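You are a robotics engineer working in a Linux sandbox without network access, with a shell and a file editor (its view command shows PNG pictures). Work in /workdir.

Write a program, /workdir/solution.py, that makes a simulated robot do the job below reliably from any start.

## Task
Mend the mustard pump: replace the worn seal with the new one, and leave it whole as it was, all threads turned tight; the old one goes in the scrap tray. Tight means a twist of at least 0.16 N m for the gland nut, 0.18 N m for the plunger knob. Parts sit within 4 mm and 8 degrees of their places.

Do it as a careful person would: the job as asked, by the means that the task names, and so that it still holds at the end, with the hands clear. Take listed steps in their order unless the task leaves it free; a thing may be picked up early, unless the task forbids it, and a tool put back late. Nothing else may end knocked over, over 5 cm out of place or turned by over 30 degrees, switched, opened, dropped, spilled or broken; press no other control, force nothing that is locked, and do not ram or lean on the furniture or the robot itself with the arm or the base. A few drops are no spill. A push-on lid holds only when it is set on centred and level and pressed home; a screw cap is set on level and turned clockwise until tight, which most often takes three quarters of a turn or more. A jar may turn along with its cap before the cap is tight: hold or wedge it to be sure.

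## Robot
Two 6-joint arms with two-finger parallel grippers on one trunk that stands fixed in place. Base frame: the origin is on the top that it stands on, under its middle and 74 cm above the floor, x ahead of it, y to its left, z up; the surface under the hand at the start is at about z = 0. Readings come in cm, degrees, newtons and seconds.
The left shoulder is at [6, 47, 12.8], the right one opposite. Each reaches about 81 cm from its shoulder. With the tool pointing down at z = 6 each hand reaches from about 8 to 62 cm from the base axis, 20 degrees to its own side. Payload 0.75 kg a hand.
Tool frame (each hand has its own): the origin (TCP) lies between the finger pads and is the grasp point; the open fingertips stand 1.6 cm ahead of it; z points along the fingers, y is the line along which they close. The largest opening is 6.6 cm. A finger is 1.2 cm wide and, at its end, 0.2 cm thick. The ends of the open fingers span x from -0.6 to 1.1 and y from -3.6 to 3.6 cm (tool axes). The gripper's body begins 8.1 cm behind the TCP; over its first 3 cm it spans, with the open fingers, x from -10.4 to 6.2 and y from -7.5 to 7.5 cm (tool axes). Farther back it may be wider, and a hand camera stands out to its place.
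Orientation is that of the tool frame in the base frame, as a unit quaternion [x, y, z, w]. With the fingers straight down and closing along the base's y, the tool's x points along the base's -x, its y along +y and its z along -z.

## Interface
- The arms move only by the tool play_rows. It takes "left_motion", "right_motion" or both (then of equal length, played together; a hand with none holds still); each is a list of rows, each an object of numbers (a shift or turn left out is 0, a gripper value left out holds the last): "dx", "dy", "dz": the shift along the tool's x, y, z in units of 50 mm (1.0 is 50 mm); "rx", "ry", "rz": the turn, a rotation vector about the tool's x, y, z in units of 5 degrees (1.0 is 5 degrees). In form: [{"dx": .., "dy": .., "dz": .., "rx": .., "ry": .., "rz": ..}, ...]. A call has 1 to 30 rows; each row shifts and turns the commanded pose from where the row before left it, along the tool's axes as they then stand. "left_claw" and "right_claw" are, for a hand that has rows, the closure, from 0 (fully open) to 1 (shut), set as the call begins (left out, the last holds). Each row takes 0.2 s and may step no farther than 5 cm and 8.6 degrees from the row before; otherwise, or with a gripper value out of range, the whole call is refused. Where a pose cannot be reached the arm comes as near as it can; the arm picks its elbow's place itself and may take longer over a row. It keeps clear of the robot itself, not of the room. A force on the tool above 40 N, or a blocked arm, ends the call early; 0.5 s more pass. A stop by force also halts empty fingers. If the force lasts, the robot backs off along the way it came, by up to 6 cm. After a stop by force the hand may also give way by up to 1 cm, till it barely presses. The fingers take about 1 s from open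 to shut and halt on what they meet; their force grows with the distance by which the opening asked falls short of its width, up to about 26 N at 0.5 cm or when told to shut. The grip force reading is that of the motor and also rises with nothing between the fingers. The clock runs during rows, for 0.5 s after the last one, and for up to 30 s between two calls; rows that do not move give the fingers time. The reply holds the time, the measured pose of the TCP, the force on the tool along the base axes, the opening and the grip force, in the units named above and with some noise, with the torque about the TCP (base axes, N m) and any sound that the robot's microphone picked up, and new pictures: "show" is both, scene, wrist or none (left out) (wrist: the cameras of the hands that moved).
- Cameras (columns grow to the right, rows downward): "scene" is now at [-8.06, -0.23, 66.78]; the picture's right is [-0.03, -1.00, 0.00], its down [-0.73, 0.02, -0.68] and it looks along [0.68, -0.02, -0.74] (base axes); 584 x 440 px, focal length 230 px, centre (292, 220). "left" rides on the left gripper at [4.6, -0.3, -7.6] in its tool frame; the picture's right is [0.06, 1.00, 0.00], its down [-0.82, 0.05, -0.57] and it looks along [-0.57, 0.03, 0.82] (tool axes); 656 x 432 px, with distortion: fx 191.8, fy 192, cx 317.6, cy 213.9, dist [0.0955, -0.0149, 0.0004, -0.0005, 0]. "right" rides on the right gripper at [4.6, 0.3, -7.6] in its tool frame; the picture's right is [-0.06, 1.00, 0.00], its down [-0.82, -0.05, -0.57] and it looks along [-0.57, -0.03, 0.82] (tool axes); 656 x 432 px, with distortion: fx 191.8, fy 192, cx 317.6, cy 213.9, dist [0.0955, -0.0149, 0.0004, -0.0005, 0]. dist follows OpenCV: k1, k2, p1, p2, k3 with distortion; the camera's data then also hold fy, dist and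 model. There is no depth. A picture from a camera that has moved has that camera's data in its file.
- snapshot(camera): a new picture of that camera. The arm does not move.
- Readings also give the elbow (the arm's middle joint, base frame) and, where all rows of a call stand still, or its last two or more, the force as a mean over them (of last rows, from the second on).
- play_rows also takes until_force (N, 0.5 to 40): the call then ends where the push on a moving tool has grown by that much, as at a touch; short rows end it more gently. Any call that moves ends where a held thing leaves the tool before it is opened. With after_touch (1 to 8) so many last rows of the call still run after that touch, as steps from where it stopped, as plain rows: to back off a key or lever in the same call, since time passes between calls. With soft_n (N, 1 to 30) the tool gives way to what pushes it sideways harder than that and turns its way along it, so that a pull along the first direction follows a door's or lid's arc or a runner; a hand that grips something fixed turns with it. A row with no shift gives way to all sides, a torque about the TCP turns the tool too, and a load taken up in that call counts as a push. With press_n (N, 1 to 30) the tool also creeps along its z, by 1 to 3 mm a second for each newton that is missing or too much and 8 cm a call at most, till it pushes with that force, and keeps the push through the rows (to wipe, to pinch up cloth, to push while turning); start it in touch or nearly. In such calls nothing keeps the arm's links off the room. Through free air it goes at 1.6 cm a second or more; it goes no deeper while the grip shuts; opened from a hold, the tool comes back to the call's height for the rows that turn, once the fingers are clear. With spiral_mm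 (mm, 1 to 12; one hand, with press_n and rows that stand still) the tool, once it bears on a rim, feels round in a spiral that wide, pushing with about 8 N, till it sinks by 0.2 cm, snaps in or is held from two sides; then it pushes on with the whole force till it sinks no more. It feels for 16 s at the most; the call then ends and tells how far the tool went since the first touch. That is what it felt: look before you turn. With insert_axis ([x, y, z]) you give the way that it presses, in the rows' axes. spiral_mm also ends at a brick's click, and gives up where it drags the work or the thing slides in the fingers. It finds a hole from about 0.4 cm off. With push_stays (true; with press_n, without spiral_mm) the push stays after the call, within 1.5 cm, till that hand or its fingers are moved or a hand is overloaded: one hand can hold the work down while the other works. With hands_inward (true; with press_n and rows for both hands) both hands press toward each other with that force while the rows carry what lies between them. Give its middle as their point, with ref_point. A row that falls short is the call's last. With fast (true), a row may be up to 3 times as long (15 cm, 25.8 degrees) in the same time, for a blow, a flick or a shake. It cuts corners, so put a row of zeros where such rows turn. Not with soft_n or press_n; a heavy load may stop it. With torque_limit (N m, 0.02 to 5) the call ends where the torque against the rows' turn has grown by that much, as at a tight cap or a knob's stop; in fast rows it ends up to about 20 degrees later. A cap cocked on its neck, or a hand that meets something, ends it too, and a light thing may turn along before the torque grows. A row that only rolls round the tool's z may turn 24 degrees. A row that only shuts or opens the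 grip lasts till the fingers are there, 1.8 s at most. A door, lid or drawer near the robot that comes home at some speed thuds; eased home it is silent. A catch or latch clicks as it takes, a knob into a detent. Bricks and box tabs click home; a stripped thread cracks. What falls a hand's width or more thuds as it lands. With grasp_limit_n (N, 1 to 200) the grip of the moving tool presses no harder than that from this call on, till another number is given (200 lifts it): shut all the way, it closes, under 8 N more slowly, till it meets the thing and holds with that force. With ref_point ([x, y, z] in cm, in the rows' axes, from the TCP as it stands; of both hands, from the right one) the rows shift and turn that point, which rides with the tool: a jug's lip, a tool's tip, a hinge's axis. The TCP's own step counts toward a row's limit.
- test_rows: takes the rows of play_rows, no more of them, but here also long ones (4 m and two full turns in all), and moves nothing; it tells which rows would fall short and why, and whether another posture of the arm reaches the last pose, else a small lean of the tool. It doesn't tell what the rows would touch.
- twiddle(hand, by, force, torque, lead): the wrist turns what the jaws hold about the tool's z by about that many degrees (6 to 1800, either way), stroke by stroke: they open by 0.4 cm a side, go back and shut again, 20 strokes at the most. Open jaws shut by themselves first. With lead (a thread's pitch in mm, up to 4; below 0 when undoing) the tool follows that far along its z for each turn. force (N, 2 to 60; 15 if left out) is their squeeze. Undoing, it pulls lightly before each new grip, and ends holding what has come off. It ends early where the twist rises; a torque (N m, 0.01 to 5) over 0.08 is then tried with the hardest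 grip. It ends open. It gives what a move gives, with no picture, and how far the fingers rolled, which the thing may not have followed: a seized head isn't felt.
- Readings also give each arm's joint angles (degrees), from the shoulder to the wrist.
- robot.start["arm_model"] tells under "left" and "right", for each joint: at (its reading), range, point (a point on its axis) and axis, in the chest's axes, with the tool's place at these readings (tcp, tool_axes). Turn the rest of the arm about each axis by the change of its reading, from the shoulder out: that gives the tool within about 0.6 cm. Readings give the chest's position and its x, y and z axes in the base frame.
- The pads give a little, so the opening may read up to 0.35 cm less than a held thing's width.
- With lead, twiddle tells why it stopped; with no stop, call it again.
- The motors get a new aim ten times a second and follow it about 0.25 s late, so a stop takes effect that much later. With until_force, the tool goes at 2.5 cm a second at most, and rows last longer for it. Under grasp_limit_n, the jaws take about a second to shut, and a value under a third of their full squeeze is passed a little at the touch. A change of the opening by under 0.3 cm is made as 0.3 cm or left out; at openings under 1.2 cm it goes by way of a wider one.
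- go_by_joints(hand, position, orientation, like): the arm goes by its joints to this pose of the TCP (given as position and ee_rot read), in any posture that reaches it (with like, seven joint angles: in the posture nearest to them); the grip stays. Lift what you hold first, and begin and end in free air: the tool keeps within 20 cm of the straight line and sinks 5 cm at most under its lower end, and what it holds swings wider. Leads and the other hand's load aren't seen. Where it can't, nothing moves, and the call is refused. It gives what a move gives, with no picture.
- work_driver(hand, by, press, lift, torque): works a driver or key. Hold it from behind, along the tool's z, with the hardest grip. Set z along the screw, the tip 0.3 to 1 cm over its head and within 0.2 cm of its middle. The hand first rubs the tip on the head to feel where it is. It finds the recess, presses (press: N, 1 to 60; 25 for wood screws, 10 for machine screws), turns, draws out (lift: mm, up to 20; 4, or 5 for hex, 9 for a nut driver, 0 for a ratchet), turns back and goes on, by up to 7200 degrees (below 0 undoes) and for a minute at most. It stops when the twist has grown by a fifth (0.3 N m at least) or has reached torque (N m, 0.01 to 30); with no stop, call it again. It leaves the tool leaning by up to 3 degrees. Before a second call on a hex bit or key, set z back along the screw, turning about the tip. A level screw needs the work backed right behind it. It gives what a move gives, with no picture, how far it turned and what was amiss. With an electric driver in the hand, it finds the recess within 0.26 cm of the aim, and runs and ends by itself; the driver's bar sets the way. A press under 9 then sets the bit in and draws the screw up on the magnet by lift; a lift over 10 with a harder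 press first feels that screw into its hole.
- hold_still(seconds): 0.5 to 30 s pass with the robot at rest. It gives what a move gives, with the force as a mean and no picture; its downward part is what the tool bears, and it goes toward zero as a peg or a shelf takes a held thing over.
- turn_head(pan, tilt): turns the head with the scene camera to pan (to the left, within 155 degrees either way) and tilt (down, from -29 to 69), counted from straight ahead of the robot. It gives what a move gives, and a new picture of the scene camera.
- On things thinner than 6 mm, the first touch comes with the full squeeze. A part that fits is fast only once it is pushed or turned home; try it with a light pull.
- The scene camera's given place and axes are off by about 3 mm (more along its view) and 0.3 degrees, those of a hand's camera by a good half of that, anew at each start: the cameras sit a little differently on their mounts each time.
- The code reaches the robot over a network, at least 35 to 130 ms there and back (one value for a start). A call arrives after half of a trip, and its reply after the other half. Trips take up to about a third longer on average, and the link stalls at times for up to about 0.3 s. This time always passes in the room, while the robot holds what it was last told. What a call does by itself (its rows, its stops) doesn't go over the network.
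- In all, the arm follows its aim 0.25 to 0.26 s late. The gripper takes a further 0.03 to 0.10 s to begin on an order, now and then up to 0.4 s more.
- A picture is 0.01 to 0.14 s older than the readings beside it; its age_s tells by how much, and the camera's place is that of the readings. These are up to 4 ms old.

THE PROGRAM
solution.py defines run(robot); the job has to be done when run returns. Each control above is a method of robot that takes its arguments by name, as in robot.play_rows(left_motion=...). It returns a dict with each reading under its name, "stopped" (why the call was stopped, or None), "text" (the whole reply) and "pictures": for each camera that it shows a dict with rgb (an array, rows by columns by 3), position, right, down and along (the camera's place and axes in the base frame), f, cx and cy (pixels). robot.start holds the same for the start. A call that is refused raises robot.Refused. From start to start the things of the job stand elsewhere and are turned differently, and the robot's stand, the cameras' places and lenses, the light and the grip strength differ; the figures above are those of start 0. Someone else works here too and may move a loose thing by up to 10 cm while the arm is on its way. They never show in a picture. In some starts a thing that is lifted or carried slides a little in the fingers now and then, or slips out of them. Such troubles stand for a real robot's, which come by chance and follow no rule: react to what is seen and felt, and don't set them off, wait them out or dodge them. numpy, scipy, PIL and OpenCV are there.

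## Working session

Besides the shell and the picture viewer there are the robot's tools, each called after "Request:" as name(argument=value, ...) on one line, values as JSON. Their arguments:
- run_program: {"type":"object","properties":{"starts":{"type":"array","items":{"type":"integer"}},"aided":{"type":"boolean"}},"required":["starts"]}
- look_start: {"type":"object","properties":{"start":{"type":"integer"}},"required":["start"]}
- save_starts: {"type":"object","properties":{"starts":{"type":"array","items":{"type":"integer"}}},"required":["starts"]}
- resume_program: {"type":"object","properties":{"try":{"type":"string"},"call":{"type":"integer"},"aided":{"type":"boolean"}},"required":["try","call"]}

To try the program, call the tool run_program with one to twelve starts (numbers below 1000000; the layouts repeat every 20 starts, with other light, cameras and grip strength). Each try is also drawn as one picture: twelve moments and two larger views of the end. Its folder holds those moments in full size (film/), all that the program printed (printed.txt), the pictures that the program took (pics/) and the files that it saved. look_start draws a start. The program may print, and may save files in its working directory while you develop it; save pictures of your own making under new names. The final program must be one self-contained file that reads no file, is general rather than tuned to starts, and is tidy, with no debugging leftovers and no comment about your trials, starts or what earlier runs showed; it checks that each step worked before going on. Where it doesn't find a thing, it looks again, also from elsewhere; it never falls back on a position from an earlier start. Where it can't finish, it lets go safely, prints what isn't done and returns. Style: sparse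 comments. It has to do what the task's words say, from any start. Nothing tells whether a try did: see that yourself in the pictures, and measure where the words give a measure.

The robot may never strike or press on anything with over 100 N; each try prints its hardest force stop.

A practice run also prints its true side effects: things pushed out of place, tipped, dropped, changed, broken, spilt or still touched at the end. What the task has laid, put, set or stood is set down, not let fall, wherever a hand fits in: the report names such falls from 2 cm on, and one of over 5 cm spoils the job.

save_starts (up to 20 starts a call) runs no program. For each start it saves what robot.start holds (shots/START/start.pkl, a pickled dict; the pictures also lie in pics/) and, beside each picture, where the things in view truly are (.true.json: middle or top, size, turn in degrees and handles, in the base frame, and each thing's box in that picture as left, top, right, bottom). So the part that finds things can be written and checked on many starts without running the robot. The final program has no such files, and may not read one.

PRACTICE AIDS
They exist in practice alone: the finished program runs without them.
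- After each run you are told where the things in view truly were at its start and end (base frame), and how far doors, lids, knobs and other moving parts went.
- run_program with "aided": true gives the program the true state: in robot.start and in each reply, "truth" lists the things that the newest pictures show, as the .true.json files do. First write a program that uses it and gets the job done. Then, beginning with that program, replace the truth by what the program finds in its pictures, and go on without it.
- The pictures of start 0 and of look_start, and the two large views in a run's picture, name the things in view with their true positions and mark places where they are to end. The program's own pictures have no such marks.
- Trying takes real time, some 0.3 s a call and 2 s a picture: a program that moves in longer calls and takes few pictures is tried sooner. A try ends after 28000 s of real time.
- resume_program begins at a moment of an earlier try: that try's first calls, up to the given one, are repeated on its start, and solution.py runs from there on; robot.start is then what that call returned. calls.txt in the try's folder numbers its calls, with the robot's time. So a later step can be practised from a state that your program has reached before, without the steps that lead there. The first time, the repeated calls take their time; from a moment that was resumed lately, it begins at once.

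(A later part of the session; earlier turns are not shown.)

```bash
cd /workdir && cat src/e_job.py
```

```text
ABOVE_ROD = ROD_TOP + 2.8
STROKE = 320
HARDEST = 200
LEANS = (0, 20, -25, 38, -52)  # leaning farther, the gripper's body would meet the table


def frame(jaws, lean):
    """Tool axes for fingers that close along jaws and lean about that line."""
    return rot(jaws * lean) @ np.stack([np.cross(UP, jaws), jaws, -UP], 1)


def tip_depth(R):
    return -(FINGER_EDGE[1:3] @ R.T)[:, 2].min()


class Job:
    def __init__(self, robot):
        self.robot, self.table = robot, Table()
        self.hands = [Hand(robot, 'left'), Hand(robot, 'right')]
        self.knob = Screwed('plunger knob', KNOB, 'yellow', 19.3, 20.05, .125, .18, .42, KNOB_TOP)
        self.spring = Part('spring', cylinder(1.06, 3.9, 'coil', .12), 'coil', 15.3)
        self.nut = Screwed('gland nut', cylinder(2.14, 3.8, 'black'), 'black', 11.5, 12.7, .2, .16, 1.6, NUT_TOP)
        self.bush = Part('bush', cylinder(1.25, 1.2, 'white'), 'white', 13.7)
        self.worn = Part('worn seal', cylinder(1.35, 1., 'ochre'), 'ochre', 12.7)
        self.seal = Part('new seal', cylinder(1.35, 1., 'blue'), 'blue', 12.7)
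        self.seal.level = None
        self.parts = [self.worn, self.seal, self.bush, self.nut, self.spring, self.knob]
        self.worker, self.active = None, None

    # Getting about

    def other(self, hand):
        return self.hands[hand is self.hands[0]]

    def crowding(self, hand, q, points, ignore=None, floor=False):
        """A cost for how near these points of the hand come to things."""
        p, R = hand.pose(q)
        P = p + points @ R.T
        gaps = self.table.clearance(P, [part for part in self.parts if part not in (ignore, hand.load)])
        if floor:
            gaps = np.minimum(gaps, P[:, 2])
        return .5 * np.sqrt((np.maximum(0, 3 - gaps) ** 4).sum()) + 40 * max(0, -gaps.min())

    def travel(self, hand, end):
        """Goes to a posture by the way that keeps clearest of everything."""
        if end is None:
            raise Trouble(f'the {hand.side} hand does not reach there')
        if self.active is not hand:
            self.go_home()
            self.active = hand
        points, (p1, R1) = hand.outline(hand.width), hand.pose(end)

        def over(p, along, roll, z):
            for back in (0, 4, 8, 12):
                q = hand.posture(p * FLAT + z * UP + back * unit(hand.base - p * FLAT), along if z < 15 else -UP, roll)
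                if q is not None:
                    return q

        ways = [[]]
        for z in (9, 16, 24):
            first = [over(hand.p, hand.R[:, 2], hand.q[5], z)] if z > hand.p[2] + 1 else []
            last = [over(p1, R1[:, 2], end[5], z)] if z > p1[2] + 1 else []
            ways += [first + last] + [first, last] * bool(first and last)
        ways += [[over(p1, R1[:, 2], end[5], hand.p[2])], [over(hand.p, hand.R[:, 2], hand.q[5], p1[2])]]
        best = np.inf, None
        for way in ways:
            path = [hand.q]
            for q in way + [end]:
                if q is not None:
                    path += hand.line(path[-1], q)
            crowding = sum(self.crowding(hand, q, points, floor=True) for q in path[1:])
            if len(path) + 4 * crowding < best[0]:
                best = len(path) + 4 * crowding, path[1:]
            if not way and not crowding:
                break
        hand.follow(best[1])

    def home(self, hand):
        return hand.posture(hand.base + [20, 0, 33])

    def go_home(self):
        hand = self.active
        if hand:
            self.travel(hand, self.home(hand))
            self.active = None

    def over_pump(self, roll, z=ABOVE_ROD, aside=0.):
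        hand = self.worker
        q = hand.posture(self.table.pump + z * UP, roll=roll)
        if q is not None and aside:
            q = hand.posture(self.table.pump + z * UP - aside * hand.pose(q)[1][:, 0], roll=roll)
        self.travel(hand, q)

    def facing(self, hand, offset):
        """Posture at this offset from the pump, on the hand's own side, with its camera toward the pump."""
        offset = np.array(offset) * [1, hand.sign, 1]
        return hand.placed(self.table.pump + offset, frame(unit(np.cross(offset, UP)), 0))

    def choose(self, hand, part, options):
        """Cost and posture of the best of these options (cost, TCP, axes), given reach and room."""
        points, best = hand.outline(part.width + 1.6), (np.inf, None)
        for cost, p, R in sorted(options, key=lambda option: option[0]):
            if cost >= best[0]:
                break
            q = hand.placed(p, R)
            back = None if q is None else hand.placed(p - 7 * R[:, 2], R, q)
            if back is not None and max(abs(q[5]), abs(back[5])) < 166 and abs(q - back).max() < 40:
                change = np.linalg.norm(rotvec(R.T @ hand.R))
                cost += self.crowding(hand, q, points, part) + max(0, 35 - min(q[4], back[4])) / 4
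                cost += abs(q[5] - hand.q[5]) / 200 + min(change, 15) / 20
                if cost < best[0]:
                    best = cost, q
        return best

    # Looking

    def survey(self):
        self.go_home()
        for tilt in (58, 48, 68):
            view = View(self.robot.turn_head(pan=0, tilt=tilt)['pictures']['scene'])
            if self.table.find_pump(view) and self.table.tray.find(view):
                self.table.board.find(view)
                self.table.map(view)
                return view
        raise Trouble('the pump and the tray are not to be seen')

    def see_whole_pump(self, nut, slide=0.):
        fit = Fit(self.active.look(), [JAR, LID, nut, KNOB_TOP], self.table.pump, UP,
                  [0, LID_Z, self.nut.seat, self.knob.seat], 1, 5, np.array([0, 0, slide, slide]), 25)
        if np.sort(fit.share)[-2] < .5:
            raise Trouble('the pump is not where it was')
        return fit

    def calibrate(self, hand):
        table, fits = self.table, []
        hand.fix = np.zeros(12)
        for offset in ((-6, 22, 26), (-6, 21, 12)) + ((-12, 14, 20),) * (hand is not self.worker):
            self.travel(hand, self.facing(hand, offset))
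            fits.append(self.see_whole_pump(self.nut.shape))
        if hand is self.worker:
            for roll in (-120, 0, 120):
                self.over_pump(roll, 25)
                fits.append(self.see_whole_pump(NUT_TOP))
        foot = hand.calibrate(fits, table.pump)
        if hand is self.worker:
            table.pump = foot
            for fit in fits:
                fit.view.R, fit.view.t = hand.camera(fit.view.q, hand.fix)
            table.find_spout([fit.view for fit in fits])

    def take_stock(self):
        for hand in self.hands:
            found = hand.find_mount(self.robot.start)
            hand.follow(hand.line(hand.q, self.home(hand), 4))
            if not found:
                hand.find_mount(hand.play(STILL, show='wrist'))
        self.spot_part(self.survey(), self.seal)
        self.worker = min(self.hands, key=lambda hand: np.linalg.norm(hand.base - self.table.pump))
        self.calibrate(self.other(self.worker))
        self.calibrate(self.worker)

    def see_pump(self, view, part=None):
        """Finds the pump's axis anew, and the height of a threaded part on it."""
        hand, table = self.worker, self.table
        shown = [p for p in (self.nut, self.knob) if p.level is not None]
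        blockers = [(p.shape, table.pump + p.level * UP, UP) for p in (self.spring,) if p.level is not None]
        if hand.load:
            centre, axis = hand.load_pose()
            blockers.append((hand.load.shape, centre - axis * hand.load.height / 2, axis))
        for search in (10, 25):
            fit = Fit(view, [LID] + [p.from_above for p in shown], table.pump, UP, [LID_Z] + [p.level for p in shown],
                      np.array([.5, .5, .08]), .25, [0] + [.3 * (p is part) for p in shown], search, blockers)
            if fit.share[0] > .55 and fit.share[-1] > .35:
                break
        if fit.share[0] < .4:
            raise Trouble('the pump is not where it was')
        table.pump = fit.at(fit.levels[-1] + 2) * FLAT
        if part in shown:
            if fit.share[-1] < .35:
                raise Trouble(f'the {part.name} is not seen on the pump')
            part.level = fit.levels[-1] + fit.foot[2]
        return fit

    def see_load(self, hand, view):
        """Finds how the part sits in the fingers, in which it may have slid or turned."""
        part, (centre, axis), best = hand.load, hand.load_pose(), .4
        for turn, slide in [(0, 0), (0, .6), (0, -.6)] + [(turn, 0) for turn in (10, -10, 20, -20, 30, -30, 45, -45)]:
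            c, a, share = part.fit(view, centre + slide * hand.R[:, 2], rot(turn * hand.R[:, 1]) @ axis, shift=.4, tilt=1, search=16)
            c, a = hand.R.T @ (c - hand.p), hand.R.T @ a
            score = share - abs(turn) / 400 - .07 * bool(turn)
            if score > best and abs(c[1]) < .25:
                best, part.held = score, (c, unit(a * [1, 0, 1]))
            if best > .9:
                break
        return best

    def spot_part(self, view, part, within=200.):
        """Places where a picture shows something like the part, the nearest to its last place first."""
        table = self.table
        known = [p.points(p.centre, p.axis, .7) for p in self.parts if p is not part and p.level is None and p.centre is not None]
        mask, (jar, *rest) = view.mask(part.colour), table.pump_bodies()
        mask = mask & ~view.shadow(known + rest, 1)
        places = [p for p in patches(view, mask & ~view.shadow([jar], 1), part.shape, part.height / 2) if sample(table.tall, p) > -1]
        places += [p for p in patches(view, mask, part.shape, LID_Z + part.height / 2) if table.floor(p) == LID_Z]
        if part.centre is not None:
            places.sort(key=lambda p: np.linalg.norm((p - part.centre) * FLAT))
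            places = [p for p in places if np.linalg.norm((p - part.centre) * FLAT) < within]
        elif places:
            part.centre = places[0]
        return places

    def examine(self, view, part):
        """Finds the pose of a loose part in a close picture."""
        return any(part.locate(view, p, self.table.floor(p)) for p in [part.centre] + self.spot_part(view, part, 14)[:2])

    def viewpoints(self):
        yield self.survey()
        for hand in (self.worker, self.other(self.worker)):
            for offset in ((-6, 22, 26), (11, 13, 22), (-13, 8, 22), (0, 40, 24)):
                q = self.facing(hand, offset)
                if q is not None:
                    self.travel(hand, q)
                    yield hand.look()
        self.go_home()
        for pan in (40, -40):
            yield View(self.robot.turn_head(pan=pan, tilt=55)['pictures']['scene'])

    # Picking up and setting down

    def grasp(self, hand, part):
        """The best posture for taking a loose part, and its cost; one that is not upright is taken so that it can be stood up."""
        floor, options = part.centre[2] - part.rise(part.axis), []
        across = np.cross(UP, part.axis)
        for jaws in [unit(across), -unit(across)] if across.any() else [heading(turn) for turn in range(0, 360, 20)]:
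            for lean in LEANS:
                R = frame(jaws, lean)
                slant = part.slant(R.T @ part.axis)
                p = part.centre - R @ [.3, 0, part.hold - part.height / 2]
                p[2] = max(p[2], floor + .2 + tip_depth(R))
                beyond = abs(slant - np.clip(slant, min(LEANS), max(LEANS)))
                options.append((8 * (abs(slant) > 7) + .4 * beyond + abs(lean) / 30, p, R))
        return self.choose(hand, part, options)

    def hover(self, user, part):
        """Brings the best placed hand over the part and looks at it; the posture for taking it, or None."""
        for n in range(5):
            plans = [(cost + 8 * (hand is not user), hand, q) for hand in self.hands for cost, q in [self.grasp(hand, part)]]
            cost, hand, q = min(plans, key=lambda plan: plan[0])
            if cost > 250:
                return None
            p, R = hand.pose(q)
            over = p - R[:, 2] * (2 * part.rise(part.axis) + 3)
            if n and np.linalg.norm(hand.p - over) < 2.5 and np.linalg.norm(rotvec(R.T @ hand.R)) < 15:
                return q
            self.travel(hand, hand.placed(over, R, q))
            if abs(hand.width - part.width - 1.6) > .3:
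                hand.open(part.width + 1.6)
            if not self.examine(hand.look(), part):
                return None

    def find(self, user, part):
        """Like hover, but looks about if the part is not in its last place."""
        last = part.centre
        q = None if last is None else self.hover(user, part)
        if q is not None:
            return q
        tried = []
        for view in self.viewpoints():
            part.centre = last
            for place in self.spot_part(view, part)[:3]:
                if sum(np.linalg.norm(place - p) < 2 for p in tried) < 2:
                    tried.append(place)
                    part.centre, part.axis = place, UP
                    q = self.hover(user, part)
                    if q is not None:
                        return q
        part.centre = last
        if last is not None and np.linalg.norm((last - self.table.pump) * FLAT) < 6:
            part.level = part.free
        raise Trouble(f'the {part.name} is not to be found')

    def close_on(self, hand, part, centre, axis, force):
        hand.shut(force)
        if abs(hand.width - part.width) > .35:
            width = hand.width
            hand.open(part.width + 1.6)
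            raise Trouble(f'the fingers closed to {width} cm, which is not the {part.name}')
        hand.load, hand.grip = part, hand.width
        part.held = hand.R.T @ (centre - hand.p) * [1, 0, 1], unit(hand.R.T @ axis * [1, 0, 1])

    def pick(self, user, part):
        q = self.find(user, part)
        hand = self.active
        p, R = hand.pose(q)
        hand.move(p - R[:, 2] * (2 * part.rise(part.axis) + .3), R)
        hand.settle(p, .15)
        self.close_on(hand, part, part.centre, part.axis, part.force)
        hand.move(hand.p + 4 * UP, step=1.5)
        return hand

    def free_spots(self, part, users):
        """Costs and places of bare table that all these hands reach."""
        table, P = self.table, GROUND[::3, ::3].reshape(-1, 3)
        from_pump = np.linalg.norm(P - table.pump, axis=1)
        cost = 4 * np.maximum(0, 5 - sample(table.bare, P)) ** 2 + .3 * np.maximum(0, 13 - sample(table.tall, P)) ** 2
        cost += np.maximum(0, 16 - from_pump) ** 2 * .4 + .15 * from_pump
        for user in users:
            out = np.linalg.norm(P - user.base, axis=1)
            cost += np.maximum(0, abs(out - 38) - 12) ** 2 * .15 + 100 * (out > 57)
        for p in self.parts:
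            if p is not part and p.level is None and p.centre is not None:
                cost += 2 * np.maximum(0, 9 - np.linalg.norm(P - p.centre * FLAT, axis=1)) ** 2
        return [(cost[i], P[i]) for i in np.argsort(cost)[:40:2]]

    def touch_down(self, part, spot, R):
        """Place of the TCP at which the held part, or else a fingertip, meets the spot."""
        centre, axis = R @ part.held[0], R @ part.held[1]
        return spot - centre * FLAT + max(part.rise(axis) - centre[2], tip_depth(R)) * UP

    def stance(self, hand, spots):
        """The best posture for setting the held part on one of these spots: upright, or else a quarter turn nearer to that."""
        part, options = hand.load, []
        slant = part.slant(part.held[1])
        for quarters in range(-2, 3):
            ideal = slant - 90 * quarters
            for lean in {0, np.clip(ideal, min(LEANS), max(LEANS)), np.clip(ideal, -25, 20)}:
                off = (lean - ideal) / (6 if quarters or part.height > 3 else 14)
                for turn in range(0, 360, 30) if abs(off) < 3 else ():
                    R = frame(heading(turn), lean)
                    options += [(cost + 15 * abs(quarters) + off ** 2 + abs(lean) / 15, self.touch_down(part, spot, R), R)
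                                for cost, spot in spots]
        return self.choose(hand, part, options)[1]

    def set_down(self, hand, spots):
        part = hand.load
        for _ in range(3):
            q, slant = self.stance(hand, spots), part.slant(part.held[1])
            if q is None:
                raise Trouble(f'no place for the {part.name}')
            p, R = hand.pose(q)
            spot = min((s for _, s in spots), key=lambda s: np.linalg.norm(self.touch_down(part, s, R) - p))
            self.travel(hand, hand.placed(p + 4 * UP, R, q))
            view = hand.look()
            if self.table.tray.inside(spot) > 0 and not self.table.shows_tray(view, spot):
                raise Trouble('the tray is not where it was')
            self.see_load(hand, view)
            if abs(part.slant(part.held[1]) - slant) < 7:
                break
        p = self.touch_down(part, spot, R)
        hand.settle(p + .7 * UP, .4)
        hand.move(p - .3 * UP, step=.4, touching=True)
        hand.relax()
        part.centre, axis = hand.load_pose()
        part.axis = unit(axis * FLAT) if abs(axis[2]) < .4 else UP * np.sign(axis[2])
        hand.open(part.width + 1.6)
        hand.move(hand.p - R[:, 2] * (2 * part.rise(part.axis) + 3), step=1.5)
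        if not self.examine(hand.look(), part):
            raise Trouble(f'the {part.name} is not where it was set down')

    def put_aside(self, hand, *users):
        self.set_down(hand, self.free_spots(hand.load, (hand,) + users))

    def fetch(self, user, part, upright=True):
        """Ends with the part in this hand."""
        for _ in range(7):
            hand = self.pick(user, part)
            if hand is user and (abs(part.slant(part.held[1])) < 8 or not upright):
                return
            self.put_aside(hand, user)
        raise Trouble(f'could not take up the {part.name}')

    # At the pump

    def on_axis(self, hand):
        return np.linalg.norm((hand.p - self.table.pump) * FLAT) < 1.5

    def take_hold(self, part, roll, force):
        hand, clear = self.worker, part.level + part.height + 2.2
        if not self.on_axis(hand):
            self.over_pump(roll, max(ABOVE_ROD, clear + .5))
        if not 1 < hand.width - part.width < 2:
            hand.open(part.width + 1.5)
        if abs(hand.q[5] - roll) > 5:
            hand.spin(roll)
        self.see_pump(hand.look(), part)
        if hand.p[2] > clear + 2:
            hand.move(self.table.pump + clear * UP)
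            self.see_pump(hand.look(), part)
        hand.settle(self.table.pump + (part.level + part.hold) * UP, .12)
        self.close_on(hand, part, self.table.pump + (part.level + part.height / 2) * UP, UP, force)

    def stroke(self, part, way, force, **options):
        """Takes hold of the part and turns it along its thread, clockwise for way = 1."""
        hand, turn = self.worker, way * STROKE / 14
        self.take_hold(part, way * STROKE / 2 * hand.sign, force)
        hand.relax(.3)
        return hand.play([[0, 0, part.pitch * turn / 360, 0, 0, turn]] * 14, **options)

    def unscrew(self, part):
        hand, lead = self.worker, part.pitch * STROKE / 360
        due = (part.free - part.level) / lead + .5
        for n in range(1, 14):
            self.stroke(part, -1, HARDEST)
            if n > due and part.level > part.free - 1.2 * part.pitch:
                p = hand.p
                hand.move(p + 1.3 * UP, step=.4, touching=True)
                if hand.p[2] > p[2] + .7:
                    return
                hand.move(p, touching=True)
            part.level = min(part.level + lead, part.free)
            hand.open(part.width + 1.4)
        raise Trouble(f'the {part.name} does not come loose')

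    def take_off(self, part):
        hand = self.worker
        if part.pitch:
            self.unscrew(part)
        else:
            self.take_hold(part, 0., part.force)
        part.level = None
        top = self.table.pump + (ROD_TOP + part.hold + 1.2) * UP
        hand.move(top, step=.8)
        if hand.p[2] < top[2] - .4:
            hand.settle(top, .3)

    def put_on(self, part):
        """Lowers the held part over the rod as far as it goes without turning."""
        hand, table = self.worker, self.table
        self.over_pump(STROKE / 2 * hand.sign, ROD_TOP + part.hold + 1.5, aside=4.5)
        view = hand.look()
        self.see_load(hand, view)
        self.see_pump(view)
        centre, axis = part.held
        if abs(part.slant(axis)) > 9:
            raise Trouble(f'the {part.name} has turned in the fingers')
        foot = centre + axis * np.sign(axis[2]) * part.height / 2

        def at(level):
            return table.pump + level * UP - hand.R @ foot

        hand.move(at(ROD_TOP + 1.2))
        hand.settle(at(ROD_TOP + .5), .07)
        for level in np.linspace(ROD_TOP + .5, part.free - .3, int((ROD_TOP - part.free) / 1.5) + 2)[1:]:
            for wiggle in (.12, .25, .4, None):
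                hand.move(at(level), step=.5, touching=True)
                if hand.p[2] < at(max(level + .6, part.free + .3))[2]:
                    break
                if wiggle is None:
                    raise Trouble(f'the {part.name} does not go over the rod')
                down = at(level) * FLAT + (hand.p[2] - .7) * UP
                hand.follow([hand.reach(down + wiggle * heading(turn)) for turn in range(0, 400, 30)], True)
        part.level = part.free
        hand.relax()

    def tighten(self, part):
        """Turns on in small steps with the hardest grip; True if the twist, less friction, was enough."""
        hand, twists, snug = self.worker, [], None
        self.take_hold(part, 100 * hand.sign, HARDEST)
        hand.relax(.5)
        for _ in range(30):
            hand.play([[0, 0, 0, 0, 0, 3]] + [STILL[0]] * 2)
            twists.append(hand.twist)
            if snug is None and hand.twist > .15:
                snug = hand.q[5]
            if hand.twist > part.tight + .18 or snug is not None and abs(hand.q[5] - snug) > 26:
                break
        hand.open(part.width + 1.4)
        return max(twists) > part.tight + .12

    def screw_on(self, part):
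        hand = self.worker
        for _ in range(11):
            snug = self.stroke(part, 1, 12, torque_limit=.12)['stopped'] or hand.twist > .14
            part.level = max(part.level - part.pitch * STROKE / 360, part.seat)
            hand.open(part.width + 1.4)
            if snug and self.tighten(part):
                self.see_pump(hand.look(), part)
                if part.level < part.seat + .3:
                    return
                break
        if part.level > part.seat + .3:
            self.take_off(part)
        raise Trouble(f'the {part.name} does not go tight on its seat')

    # The steps of the job; each can be begun again after recover

    def remove(self, part):
        if part.level is not None:
            self.take_off(part)
        else:
            self.find(self.worker, part)
            if part.centre[2] > LID_Z:
                self.pick(self.worker, part)
        if self.active.load:
            self.put_aside(self.active)

    def scrap(self, part):
        tray = self.table.tray
        hand = min(self.hands, key=lambda h: np.linalg.norm(h.base - tray.middle))
        if part.level is not None:
            self.take_off(part)
        if self.other(hand).load:
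            self.put_aside(self.other(hand), hand)
        if not hand.load:
            self.find(hand, part)
            if self.table.shows_tray(self.active.look(), part.centre):
                return
            self.fetch(hand, part, upright=False)
        self.set_down(hand, [(0, tray.middle + .4 * UP)])
        if not self.table.shows_tray(hand.look(), part.centre):
            raise Trouble(f'the {part.name} is not in the tray')

    def install(self, part):
        hand = self.worker
        if part.level is None:
            self.fetch(hand, part)
            self.put_on(part)
        elif not part.pitch:
            self.take_hold(part, 0., part.force)
        hand.open(part.width + 1.4)
        if part.pitch:
            self.screw_on(part)
        hand.move(self.table.pump + (ABOVE_ROD + 1) * UP, step=1.5)

    def inspect(self):
        self.travel(self.worker, self.facing(self.worker, (-6, 22, 26)))
        levels = self.see_whole_pump(self.nut.shape, .5).levels
        for part, level in zip((self.nut, self.knob), levels[2:]):
            if abs(level - part.seat) > .4:
                raise Trouble(f'the {part.name} is not on its seat')
        self.scrap(self.worn)
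        self.go_home()

    def recover(self):
        """Backs off, takes a new look at the table and sets down what is still held."""
        hand = self.active
        if hand:
            part, hand.grip = hand.load, None
            hand.play([STILL[0]] * 4)
            on_rod = hand is self.worker and self.on_axis(hand) and hand.p[2] < ROD_TOP + 2.6
            if part and on_rod and (part.level is not None or .5 < hand.width < part.width - .6):
                part.level = part.level or part.free
                hand.open(part.width + 1.4)
            elif part and hand.width < .5:
                part.centre, part.axis = None if part.level else hand.p * FLAT, UP
                hand.open(part.width + 1.4)
            hand.grip = hand.load and hand.width
            rise = ABOVE_ROD + 1 - hand.p[2] if on_rod else min(4, 20 - hand.p[2])
            if rise > 0:
                hand.move(hand.p + rise * UP, hand.R, step=1)
        self.survey()
        if hand and hand.load:
            self.put_aside(hand)

    def attempt(self, step, *parts):
        """Does a step, beginning again after trouble; False if it cannot be done."""
        for tries in range(7):
            try:
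                if tries:
                    self.recover()
                step(*parts)
                return True
            except (Trouble, self.robot.Refused) as trouble:
                print(f'Trouble: {trouble}')
        return False

    def steps(self):
        return ([('finding the pump and the tray', self.take_stock)]
                + [(f'taking off the {p.name}', self.remove, p) for p in (self.knob, self.spring, self.nut, self.bush)]
                + [('putting the worn seal in the tray', self.scrap, self.worn)]
                + [(f'fitting the {p.name}', self.install, p) for p in (self.seal, self.bush, self.nut, self.spring, self.knob)]
                + [('the final check', self.inspect)])


def run(robot):
    job = Job(robot)
    steps = job.steps()
    while steps and job.attempt(*steps[0][1:]):
        del steps[0]
    if steps:
        job.attempt(job.recover)
        job.attempt(job.go_home)
        print('Not done: ' + ', '.join(step[0] for step in steps))
    else:
        print('The pump is mended and the worn seal is in the tray.')
```

```bash
cd /workdir && cat dev/mk.sh dev/dbg.py dev/trace.py dev/y1.py dev/off.py dev/mont.py; ls runs; cat /tmp/v4.py /tmp/c1.py /tmp/l1.py
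```

```text
#!/bin/bash
cd /workdir; cat src/[a-z]_*.py dev/dbg.py "$@" > solution.py
import pickle as _pk, time as _time
np.set_printoptions(precision=2, suppress=True, linewidth=170)
_F = open('dbg.txt', 'w', buffering=1)
LOG = []
VIEWS = []
def dbg(*a): _F.write(' '.join(str(x) for x in a) + '\n')
_STD = ('time_s', 'left_', 'right_', 'chest', 'head', 'left joints', 'right joints', 'stops so far')
def extra(r): return ' | '.join(l for l in r['text'].split('\n') if not l.startswith(_STD))
class Spy:
    def __init__(s, robot): s.r = robot; s.start = robot.start; s.Refused = robot.Refused; LOG.append(robot.start)
    def __getattr__(s, k):
        f = getattr(s.r, k)
        def g(**kw):
            r = f(**kw); LOG.append(r)
            e = extra(r)
            if r['stopped'] or (e and k != 'snapshot' and not kw.get('show')): dbg('   !', len(LOG) - 1, k, r['stopped'], e[:300])
            return r
        return g
def truth(name):
    for r in LOG[::-1]:
        for t in r.get('truth', []):
            if 'centre' in t and name in t['name']: return t
def say(H, text='', *names):
    r = H.reply
    dbg(len(LOG) - 1, H.side[0], 't', r['time_s'], text, 'p', H.p, 'tilt', np.degrees(H.R[:2, 2]), 'roll %.0f' % H.q[5], 'w', H.width, r[H.side + "_grasp_force"], 'F', r[H.side + '_force'], 'Tz', r[H.side + '_torque'][2])
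    for t in r.get('truth', []):
        if 'centre' in t and any(n in t['name'] for n in names): dbg('        ', t['name'], t['centre'], 'yaw', t['yaw'], 'tilt', t['tilt'], t['foot_top_z'])
def draw(view, fits, box=None, s=3):
    im = cv2.resize(view.rgb.astype(np.uint8)[..., ::-1], None, fx=s, fy=s, interpolation=cv2.INTER_CUBIC)
    cs, _ = cv2.findContours(cv2.resize(view.free.astype(np.uint8), None, fx=s, fy=s, interpolation=0), cv2.RETR_LIST, cv2.CHAIN_APPROX_NONE); cv2.drawContours(im, cs, -1, (255, 0, 255), 1)
    for f in fits:
        if f is None or not hasattr(f, 'uv'): continue
        for (u, v), ok in zip(f.uv, f.good): cv2.circle(im, (int((u + .5) * s), int((v + .5) * s)), 1, (0, 255, 0) if ok else (0, 0, 255), -1)
    if box: im = im[int(box[1] * s):int(box[3] * s), int(box[0] * s):int(box[2] * s)]
    return im
def tile(ims, cols, out='/tmp/m.png'):
    h = max(i.shape[0] for i in ims); w = max(i.shape[1] for i in ims)
    ims = [cv2.copyMakeBorder(i, 0, h - i.shape[0], 0, w - i.shape[1], 0) for i in ims]
    while len(ims) % cols: ims.append(ims[0] * 0)
    cv2.imwrite(out, np.vstack([np.hstack(ims[i:i + cols]) for i in range(0, len(ims), cols)]))
_look = Hand.look
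def _look2(s):
    v = _look(s); v.n = len(LOG) - 1
    VIEWS.append(dict(n=v.n, side=s.side, R=v.R, t=v.t, p=s.p, tR=s.R, q=s.q, w=s.width)); return v
Hand.look = _look2
def dump(**kw): _pk.dump(dict(log=LOG, views=VIEWS, **kw), open('log.pkl', 'wb'))
def _short(a):
    if isinstance(a, Part): return a.name
    if isinstance(a, Hand): return a.side
    if isinstance(a, View): return 'view%s' % getattr(a, 'n', '')
    if isinstance(a, Fit): return 'Fit(%s tilt %s lv %s share %s)' % (a.foot, np.degrees(a.axis[:2]), a.levels, a.share)
    if isinstance(a, list) and len(a) > 5: return '[%d]' % len(a)
    if isinstance(a, (tuple, list)): return '(' + ', '.join(_short(x) for x in a) + ')'
    if isinstance(a, dict): return 'reply'
    if isinstance(a, Shape): return 'shape'
    if isinstance(a, float): return '%.2f' % a
    return str(a)
_depth = [0]
JOB = []
def _tr(name):
    t = truth(name.split()[0] if name != 'plunger knob' else 'knob') if name != 'spring' else truth('spring')
    return '' if not t else ' T%s/%s/%s' % (t['centre'], t['tilt'], t['yaw'])
def trace(cls, name, enter=False, hand=True):
    f = getattr(cls, name)
    def g(s, *a, **k):
        if enter: dbg(' ' * _depth[0] + '> %s %s' % (name, _short(a)))
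        _depth[0] += 1
        try: r = f(s, *a, **k)
        except Trouble as e:
            _depth[0] -= 1; dbg(' ' * _depth[0] + '!! %s: %s' % (name, e)); raise
        _depth[0] -= 1
        if not enter:
            H = s if isinstance(s, Hand) else (s.active or s.hands[0]) if isinstance(s, Job) else None
            parts = [x for x in a if isinstance(x, Part)] or ([H.load] if H and H.load else [])
            ex = ''
            for p in parts:
                ex += ' s%.2f' % getattr(p, 'score', 0) * (name == 'examine') + ' [%s]' % ('held %s %s' % (p.held[0], '%.0f' % p.slant(p.held[1])) if H and H.load is p else 'lv %.2f' % p.level if p.level is not None else 'at %s %s' % (p.centre, p.axis)) + _tr(p.name)
            if H and hand: ex += ' p %s r %.0f w %s Fz %s Tz %s' % (H.p, H.q[5], H.width, H.reply[H.side + '_force'][2], H.reply[H.side + '_torque'][2])
            dbg(' ' * _depth[0] + '%d t%.0f %s%s -> %s%s' % (len(LOG) - 1, LOG[-1]['time_s'], name, _short([x for x in a if not isinstance(x, (Part, Hand))]), _short(r) if r is not None else '', ex))
        return r
    setattr(cls, name, g)
for _n in ('survey', 'calibrate', 'pick', 'find', 'set_down', 'fetch', 'take_off', 'remove', 'scrap', 'put_on', 'install', 'screw_on', 'recover', 'inspect'): trace(Job, _n, True)
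for _n in ('see_whole_pump', 'see_pump', 'see_load', 'examine', 'stance', 'hover', 'tighten'): trace(Job, _n, hand=False)
for _n in ('stroke', 'close_on'): trace(Job, _n)
trace(Hand, 'open')
_cal = Hand.calibrate
def _cal2(s, fits, foot):
    try: r = _cal(s, fits, foot); return r
    finally: dbg('  cal', s.side, s.fix, 'misfit %.3f' % s.misfit, [f.share for f in fits])
Hand.calibrate = _cal2
_move = Hand.move
def _move2(s, p, *a, **k):
    _move(s, p, *a, **k)
    if k.get('touching'): dbg(' ' * _depth[0] + '%d touch to %s err %s Fz %s' % (len(LOG) - 1, p, s.p - p, s.reply[s.side + '_force'][2]))
Hand.move = _move2
def state(job):
    out = dict(table=job.table, worker=job.worker and job.worker.side, active=job.active and job.active.side, n=len(LOG) - 1,
               parts=[{k: v for k, v in p.__dict__.items() if k in ('level', 'centre', 'axis', 'held')} for p in job.parts],
               hands=[{k: (v.name if k == 'load' and v else v) for k, v in h.__dict__.items() if k not in ('robot', 'reply')} for h in job.hands])
    out['table'] = {k: (v.__dict__ if isinstance(v, Plate) else v) for k, v in job.table.__dict__.items()}
    return out
def checkpoint(job, name): _pk.dump(state(job), open('cp_%s.pkl' % name.replace(' ', '_'), 'wb')); dbg('== checkpoint', name, 'call', len(LOG) - 1)
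def restore(robot, path):
    d = _pk.load(open(path, 'rb'))
    class Rb: start = _pk.load(open('/workdir/shots/0/start.pkl', 'rb'))
    job = Job(Rb); job.robot = robot; T = d['table']
    if 'tray_axes' in T: T['tray'] = dict(middle=T['tray'], axes=T.pop('tray_axes'))
    for k, v in T.items():
        if isinstance(v, dict): getattr(job.table, k).__dict__.update(v)
        else: setattr(job.table, k, v)
    for p, s in zip(job.parts, d['parts']): p.__dict__.update({k: s[k] for k in ('level', 'centre', 'axis', 'held')})
    for h, s in zip(job.hands, d['hands']):
        h.__dict__.update(s); h.along = s.get('along', -UP); h.robot = robot; h.take(robot.start)
        h.load = next((p for p in job.parts if p.name == s['load']), None)
    job.worker, job.active = (next((h for h in job.hands if h.side == d[k]), None) for k in ('worker', 'active'))
    return job
RESUME = None
_run = run
def run(robot):
    import traceback
    robot = Spy(robot); job = restore(robot, RESUME[0]) if RESUME else Job(robot)
    steps = job.steps()
    try:
        for i, st in enumerate(steps):
            if RESUME and i < RESUME[1]: continue
            checkpoint(job, '%d' % i); dbg('==== ', st[0])
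            if not job.attempt(*st[1:]):
                job.attempt(job.recover); job.attempt(job.go_home); print('NOT DONE', st[0]); break
            if i == 0: dbg('pump', job.table.pump, job.table.spout, 'seal', job.seal.centre, 'worker', job.worker.side)
        else: print('DONE')
        print('calls', len(LOG), 'time', LOG[-1]['time_s'])
    except Exception: print(traceback.format_exc())
    finally: dump()
# offline use: from off import *
import os, sys, pickle, glob
os.chdir('/tmp')
for _f in sorted(glob.glob('/workdir/src/[a-z]_*.py')) + ['/workdir/dev/dbg.py']: exec(compile(open(_f).read(), _f, 'exec'))
class Run:
    def __init__(s, name):
        d = pickle.load(open(glob.glob(f'/workdir/runs/{name}*/log.pkl')[0], 'rb')); s.d = d; s.log = d['log']; s.meta = {m['n']: m for m in d['views']}
    def view(s, n):
        m = s.meta[n]; v = View(s.log[n]['pictures'][m['side']], m['R'], m['t']); v.q = m['q']; v.p, v.tR, v.width, v.n = m['p'], m['tR'], m['w'], n
        v.free = ~v.shadow([m["p"] + ((FINGER_HULL + [0, m["w"] / 2, 0]) * [1, side, 1]) @ m["tR"].T for side in (-1, 1)], 3)
        return v
    def truth(s, n, name):
        for r in s.log[n::-1]:
            for t in r.get('truth', []):
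                if 'centre' in t and name in t['name']: return t
def label(im, t):
    im = im.copy(); cv2.putText(im, str(t), (3, 16), 0, 0.55, (0, 0, 0), 3); cv2.putText(im, str(t), (3, 16), 0, 0.55, (0, 255, 0), 1); return im
import sys, cv2, numpy as np
# mont.py out cols scale [x0,y0,x1,y1|all] files...
out,cols,sc,crop=sys.argv[1],int(sys.argv[2]),float(sys.argv[3]),sys.argv[4]
ims=[]
for f in sys.argv[5:]:
    a=cv2.imread(f)
    if crop!='all':
        x0,y0,x1,y1=map(int,crop.split(',')); a=a[y0:y1,x0:x1]
    a=cv2.resize(a,None,fx=sc,fy=sc,interpolation=cv2.INTER_CUBIC if sc>1 else cv2.INTER_AREA)
    t=f.split('/'); t=(t[1][:14]+' ' if len(t)>2 else '')+t[-1][:-4]
    cv2.putText(a,t,(3,14),0,0.45,(0,0,0),3);cv2.putText(a,t,(3,14),0,0.45,(0,255,0),1)
    ims.append(a)
h=max(i.shape[0] for i in ims);w=max(i.shape[1] for i in ims)
ims=[cv2.copyMakeBorder(i,0,h-i.shape[0],0,w-i.shape[1],0) for i in ims]
while len(ims)%cols: ims.append(ims[0]*0)
cv2.imwrite(out,np.vstack([np.hstack(ims[i:i+cols]) for i in range(0,len(ims),cols)]))
002_start0
003_start0
004_start0
004_start8
005_start0
006_start0
007_start0
008_start0
008_start11
008_start8
009_start0
010_start0
011_start0
012_start0
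013_start3
014_start11
014_start2
014_start3
014_start8
015_start3
016_start3
017_start3
018_start3
019_start3
020_start3
021_start20
021_start21
021_start22
021_start23
021_start24
021_start25
021_start26
021_start27
021_start28
021_start29
022_start22
023_start22
024_start22
025_start23
026_start22
027_start22
028_start0
028_start3
import sys; sys.path.insert(0,'/workdir/dev')
from off import *
r=Run(sys.argv[1])
ims=[]
for n in sorted(r.meta):
    v=r.view(n); ims.append(label(cv2.resize(v.rgb.astype(np.uint8)[80:270,220:420,::-1],None,fx=1.1,fy=1.1,interpolation=cv2.INTER_CUBIC),n))
tile(ims,8)
import sys; sys.path.insert(0,'/workdir/dev')
from off import *
r=Run(sys.argv[1]); cp=pickle.load(open(sorted(glob.glob(f'/workdir/runs/{sys.argv[1]}*/cp_1.pkl'))[0],'rb'))
class Rb: start=r.log[0]
J=Job(Rb); H=[h for h in J.hands if h.side==sys.argv[2]][0]; H.fix=cp['hands'][H.side=='right']['fix']
for n in range(int(sys.argv[3]),int(sys.argv[4])):
    l=H.take(r.log[n]); print(n,l['time_s'],H.p,H.q,H.width,l[H.side+'_force'],l[H.side+'_torque'][2],l['stopped'] or '')
import sys; sys.path.insert(0,'/workdir/dev')
from off import *
import time
class Rb: start=pickle.load(open('/workdir/shots/0/start.pkl','rb'))
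J=Job(Rb)
P=dict(knob=J.knob,spring=J.spring,nut=J.nut,bush=J.bush,worn=J.worn,new=J.seal)
cases={'023':[(87,'knob'),(105,'spring'),(172,'nut'),(188,'bush'),(203,'worn'),(207,'new'),(222,'new'),(227,'new'),(255,'bush'),(280,'nut'),(365,'spring'),(387,'knob')],
'026':[(4,'knob')]+[(n,'knob') for n in (18,20,22,24,26,29,41,57,59,61,63,65)]+[(n,'nut') for n in (67,81,83,85,87,89,92,105,108,114)]+[(118,'spring'),(143,'spring'),(186,'spring'),(143,'bush'),(159,'bush'),(229,'new'),(231,'new')],
'027':[(n,'spring') for n in (3,17,19,21,23,25,70,132,150)]+[(n,'bush') for n in (29,42,44,46,48,50)]+[(n,'nut') for n in (54,68,70,72,74,76,80,94,96,98,102,152)]+[(n,'knob') for n in (105,118,120,122,124,126)]}
rng=np.random.default_rng(0); ims=[]
for run,cs in cases.items():
    r=Run(run)
    for n,name in cs:
        v=r.view(n); p=P[name]; t=r.truth(n,name); c=np.array(t['centre'])-[.5,.35,0]
        p.axis=UP; p.ratio=None; p.centre=None; t0=time.time()
        ok=p.locate(v,c+np.r_[rng.normal(0,.4,2),0],.4 if name=='worn' else 0)
        dt=time.time()-t0
        print(run,n,name,ok,'%.2f'%p.score,'err',(p.centre-c) if ok else None,p.axis,'true tilt',t['tilt'],'ratio',p.ratio and '%.2f'%p.ratio,'%.1fs'%dt)
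        cc=p.centre if ok else c
        im=v.rgb.astype(np.uint8)[...,::-1].copy(); S=3; im=cv2.resize(im,None,fx=S,fy=S,interpolation=cv2.INTER_CUBIC)
        Q=(v.project(rims(p.radius,-p.height/2,p.height/2,cc,p.axis,40))+.5)*S
        cv2.polylines(im,[Q[:40].round().astype(np.int32)],True,(0,0,255)); cv2.polylines(im,[Q[40:].round().astype(np.int32)],True,(0,255,0))
        u,w=((v.project(cc)+.5)*S).astype(int); u=np.clip(u,110,im.shape[1]-110); w=np.clip(w,130,im.shape[0]-130)
        ims.append(label(im[w-130:w+130,u-110:u+110],'%s %d %.2f'%(run,n,p.score)))
    del r
tile(ims[:40],8); tile(ims[40:],8,'/tmp/m2.png')
```

```bash
cd /workdir && cut -c1-250 runs/028_start0/dbg.txt | grep -v "see_pump\|open(\|stroke(-1\|close_on.*200" | head -150
```

```text
== checkpoint 0 call 0
====  finding the pump and the tray
> survey ()
> calibrate (left)
 5 t10 see_whole_pump(shape) -> Fit([32.04 -1.68 -1.03] tilt [-4.24 -3.51] lv [-0.  10.4 11.5 19.3] share [1.   0.88 0.95 0.69])
 7 t13 see_whole_pump(shape) -> Fit([29.85 -2.69 -0.88] tilt [-3.86 -2.23] lv [-0.  10.4 11.5 19.3] share [1.   0.56 0.97 0.  ])
 9 t16 see_whole_pump(shape) -> Fit([31.4  -2.82  0.23] tilt [-4.52 -2.01] lv [-0.  10.4 11.5 19.3] share [1.   1.   0.98 0.72])
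  cal left [-1.97 -0.5   0.22  4.92  0.13 -0.56 -0.    0.   -0.   -0.07 -0.11 -0.07] misfit 0.000 [array([1.  , 0.88, 0.95, 0.69]), array([1.  , 0.56, 0.97, 0.  ]), array([1.  , 1.  , 0.98, 0.72])]
> calibrate (right)
 12 t24 see_whole_pump(shape) -> Fit([29.62 -3.24 -0.66] tilt [-0.94  2.18] lv [-0.  10.4 11.5 19.3] share [0.94 0.71 0.93 1.  ])
 14 t27 see_whole_pump(shape) -> Fit([29.14 -3.02 -0.26] tilt [-0.67  0.34] lv [-0.  10.4 11.5 19.3] share [0.96 0.81 0.97 0.  ])
 16 t33 see_whole_pump(shape) -> Fit([30.03 -3.09 -0.33] tilt [-1.15  0.34] lv [ 0.  10.4 11.5 19.3] share [0.   1.   0.89 0.99])
 18 t39 see_whole_pump(shape) -> Fit([29.89 -3.38 -0.32] tilt [-0.94  0.87] lv [ 0.  10.4 11.5 19.3] share [0.   0.96 1.   1.  ])
 20 t45 see_whole_pump(shape) -> Fit([29.75 -3.14 -0.3 ] tilt [-0.68  0.48] lv [ 0.  10.4 11.5 19.3] share [0.   0.96 1.   1.  ])
  cal right [-0.64 -0.65  0.62  1.05 -0.05  1.24 -0.02  0.   -0.01 -0.21  0.13  0.08] misfit 0.010 [array([0.94, 0.71, 0.93, 1.  ]), array([0.96, 0.81, 0.97, 0.  ]), array([0.  , 1.  , 0.89, 0.99]), array([0.  , 0.96, 1.  , 1.  ]), array([0.  , 0.96,
pump [29.6  -3.25  0.  ] [-1.   -0.03  0.  ] seal [ 37.03 -31.89   0.5 ] worker right
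== checkpoint 1 call 20
====  taking off the plunger knob
> remove (plunger knob)
 > take_off (plunger knob)
  74 touch to [29.49 -3.44 23.18] err [ 0.04 -0.06  0.02] Fz -9.6
 > set_down (right, [20])
  75 t147 stance([20]) -> [  66.1     8.46  123.14   -1.05   48.53 -145.83] [held [ 0.05 -0.    0.88] 0] T[29.5, -3.0, 23.2]/0/-55.0
  77 t156 see_load(view77) -> 0.99 [held [0.16 0.02 0.6 ] 1] T[19.5, -17.6, 5.2]/1/-65.0
  80 touch to [ 19.36 -17.56   1.41] err [ 0.04 -0.05  0.31] Fz 15.1
  84 t165 examine(view84) -> True s1.57 [at [ 19.45 -17.52   0.91] [0. 0. 1.]] T[19.5, -17.2, 1.1]/0/-65.0
== checkpoint 2 call 84
====  taking off the spring
> remove (spring)
 > take_off (spring)
  92 t180 close_on([29.57 -3.29 17.25], [0. 0. 1.], 10) ->  [held [-0.04 -0.    0.68] -0] T[29.3, -3.0, 17.4]/0/-89.0 p [29.48 -3.29 17.93] r -1 w 2.1 Fz 2.2 Tz -0.01
 > set_down (right, [20])
  93 t183 stance([20]) -> [ 39.05  19.39 104.5   -1.05  56.25 -22.88] [held [-0.04 -0.    0.68] -0] T[29.5, -3.1, 24.1]/0/-89.0
  95 t189 see_load(view95) -> 1.00 [held [-0.18  0.    0.71] -0] T[37.5, -22.1, 6.3]/0/-90.0
  97 touch to [ 37.41 -22.16   2.36] err [0.12 0.14 0.14] Fz 4.8
  101 t196 examine(view101) -> False s0.00 [at [ 37.7  -21.91   1.82] [0. 0. 1.]] T[37.7, -21.8, 2.0]/0/-89.0
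 !! set_down: the spring is not where it was set down
!! remove: the spring is not where it was set down
> recover ()
 > survey ()
> remove (spring)
 > find (right, spring)
   107 t215 examine(view107) -> True s1.10 [at [ 37.63 -22.08   1.9 ] [0. 0. 1.]] T[37.7, -21.8, 2.0]/0/-89.0
  107 t215 hover() -> [ 38.56  19.93 103.8   -1.05  56.41  46.63] [at [ 37.63 -22.08   1.9 ] [0. 0. 1.]] T[37.7, -21.8, 2.0]/0/-89.0
== checkpoint 3 call 107
====  taking off the gland nut
> remove (gland nut)
 > take_off (gland nut)
  169 touch to [29.63 -3.31 16.53] err [ 0.09 -0.    0.1 ] Fz -6.3
 > set_down (right, [20])
  170 t338 stance([20]) -> [  82.33    6.01  125.05   -1.05   49.08 -129.6 ] [held [-0.03  0.    0.56] -0] T[29.6, -2.9, 24.0]/0/-56.0
  172 t345 see_load(view172) -> 1.00 [held [0.02 0.02 0.31] 0] T[10.6, -15.8, 6.1]/0/-67.0
  174 touch to [ 10.47 -15.99   1.91] err [0.16 0.04 0.33] Fz 17.2
  178 t353 examine(view178) -> True s1.53 [at [ 10.64 -15.94   1.99] [0. 0. 1.]] T[10.5, -15.7, 1.9]/0/-67.0
== checkpoint 4 call 178
====  taking off the bush
> remove (bush)
 > take_off (bush)
  185 t367 close_on([29.64 -3.3  14.3 ], [0. 0. 1.], 10) ->  [held [ 0.03 -0.    0.77] 0] T[29.4, -3.0, 14.3]/0/-90.0 p [29.6  -3.23 15.07] r -1 w 2.65 Fz 0.5 Tz 0.0
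 > set_down (right, [20])
  186 t370 stance([20]) -> [ 60.3   -5.04 141.03  -1.05  44.15  -1.64] [held [ 0.03 -0.    0.77] 0] T[29.5, -3.0, 23.1]/0/-92.0
  188 t376 see_load(view188) -> 0.90 [held [0.08 0.01 0.64] 1] T[18.1, -26.5, 4.9]/9/-92.0
  190 touch to [ 18.05 -26.44   1.41] err [0.25 0.06 0.26] Fz 19.0
  194 t384 examine(view194) -> True s1.41 [at [ 18.38 -26.26   1.25] [ 0.36  0.93 -0.  ]] T[18.4, -26.2, 1.6]/0/-92.0
== checkpoint 5 call 194
====  putting the worn seal in the tray
> scrap (worn seal)
 > take_off (worn seal)
  !! close_on: the fingers closed to 3.17 cm, which is not the worn seal
 !! take_off: the fingers closed to 3.17 cm, which is not the worn seal
!! scrap: the fingers closed to 3.17 cm, which is not the worn seal
> recover ()
 > survey ()
> scrap (worn seal)
 > take_off (worn seal)
  !! close_on: the fingers closed to 2.1 cm, which is not the worn seal
 !! take_off: the fingers closed to 2.1 cm, which is not the worn seal
!! scrap: the fingers closed to 2.1 cm, which is not the worn seal
> recover ()
 > survey ()
> scrap (worn seal)
 > take_off (worn seal)
  !! close_on: the fingers closed to 2.12 cm, which is not the worn seal
 !! take_off: the fingers closed to 2.12 cm, which is not the worn seal
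!! scrap: the fingers closed to 2.12 cm, which is not the worn seal
> recover ()
 > survey ()
> scrap (worn seal)
 > take_off (worn seal)
  !! close_on: the fingers closed to 3.15 cm, which is not the worn seal
 !! take_off: the fingers closed to 3.15 cm, which is not the worn seal
!! scrap: the fingers closed to 3.15 cm, which is not the worn seal
> recover ()
 > survey ()
> scrap (worn seal)
 > take_off (worn seal)
  !! close_on: the fingers closed to 1.27 cm, which is not the worn seal
 !! take_off: the fingers closed to 1.27 cm, which is not the worn seal
!! scrap: the fingers closed to 1.27 cm, which is not the worn seal
> recover ()
 > survey ()
> scrap (worn seal)
 > take_off (worn seal)
  !! close_on: the fingers closed to 2.08 cm, which is not the worn seal
 !! take_off: the fingers closed to 2.08 cm, which is not the worn seal
!! scrap: the fingers closed to 2.08 cm, which is not the worn seal
> recover ()
 > survey ()
> scrap (worn seal)
 > take_off (worn seal)
  !! close_on: the fingers closed to 3.17 cm, which is not the worn seal
 !! take_off: the fingers closed to 3.17 cm, which is not the worn seal
!! scrap: the fingers closed to 3.17 cm, which is not the worn seal
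> recover ()
 > survey ()
```

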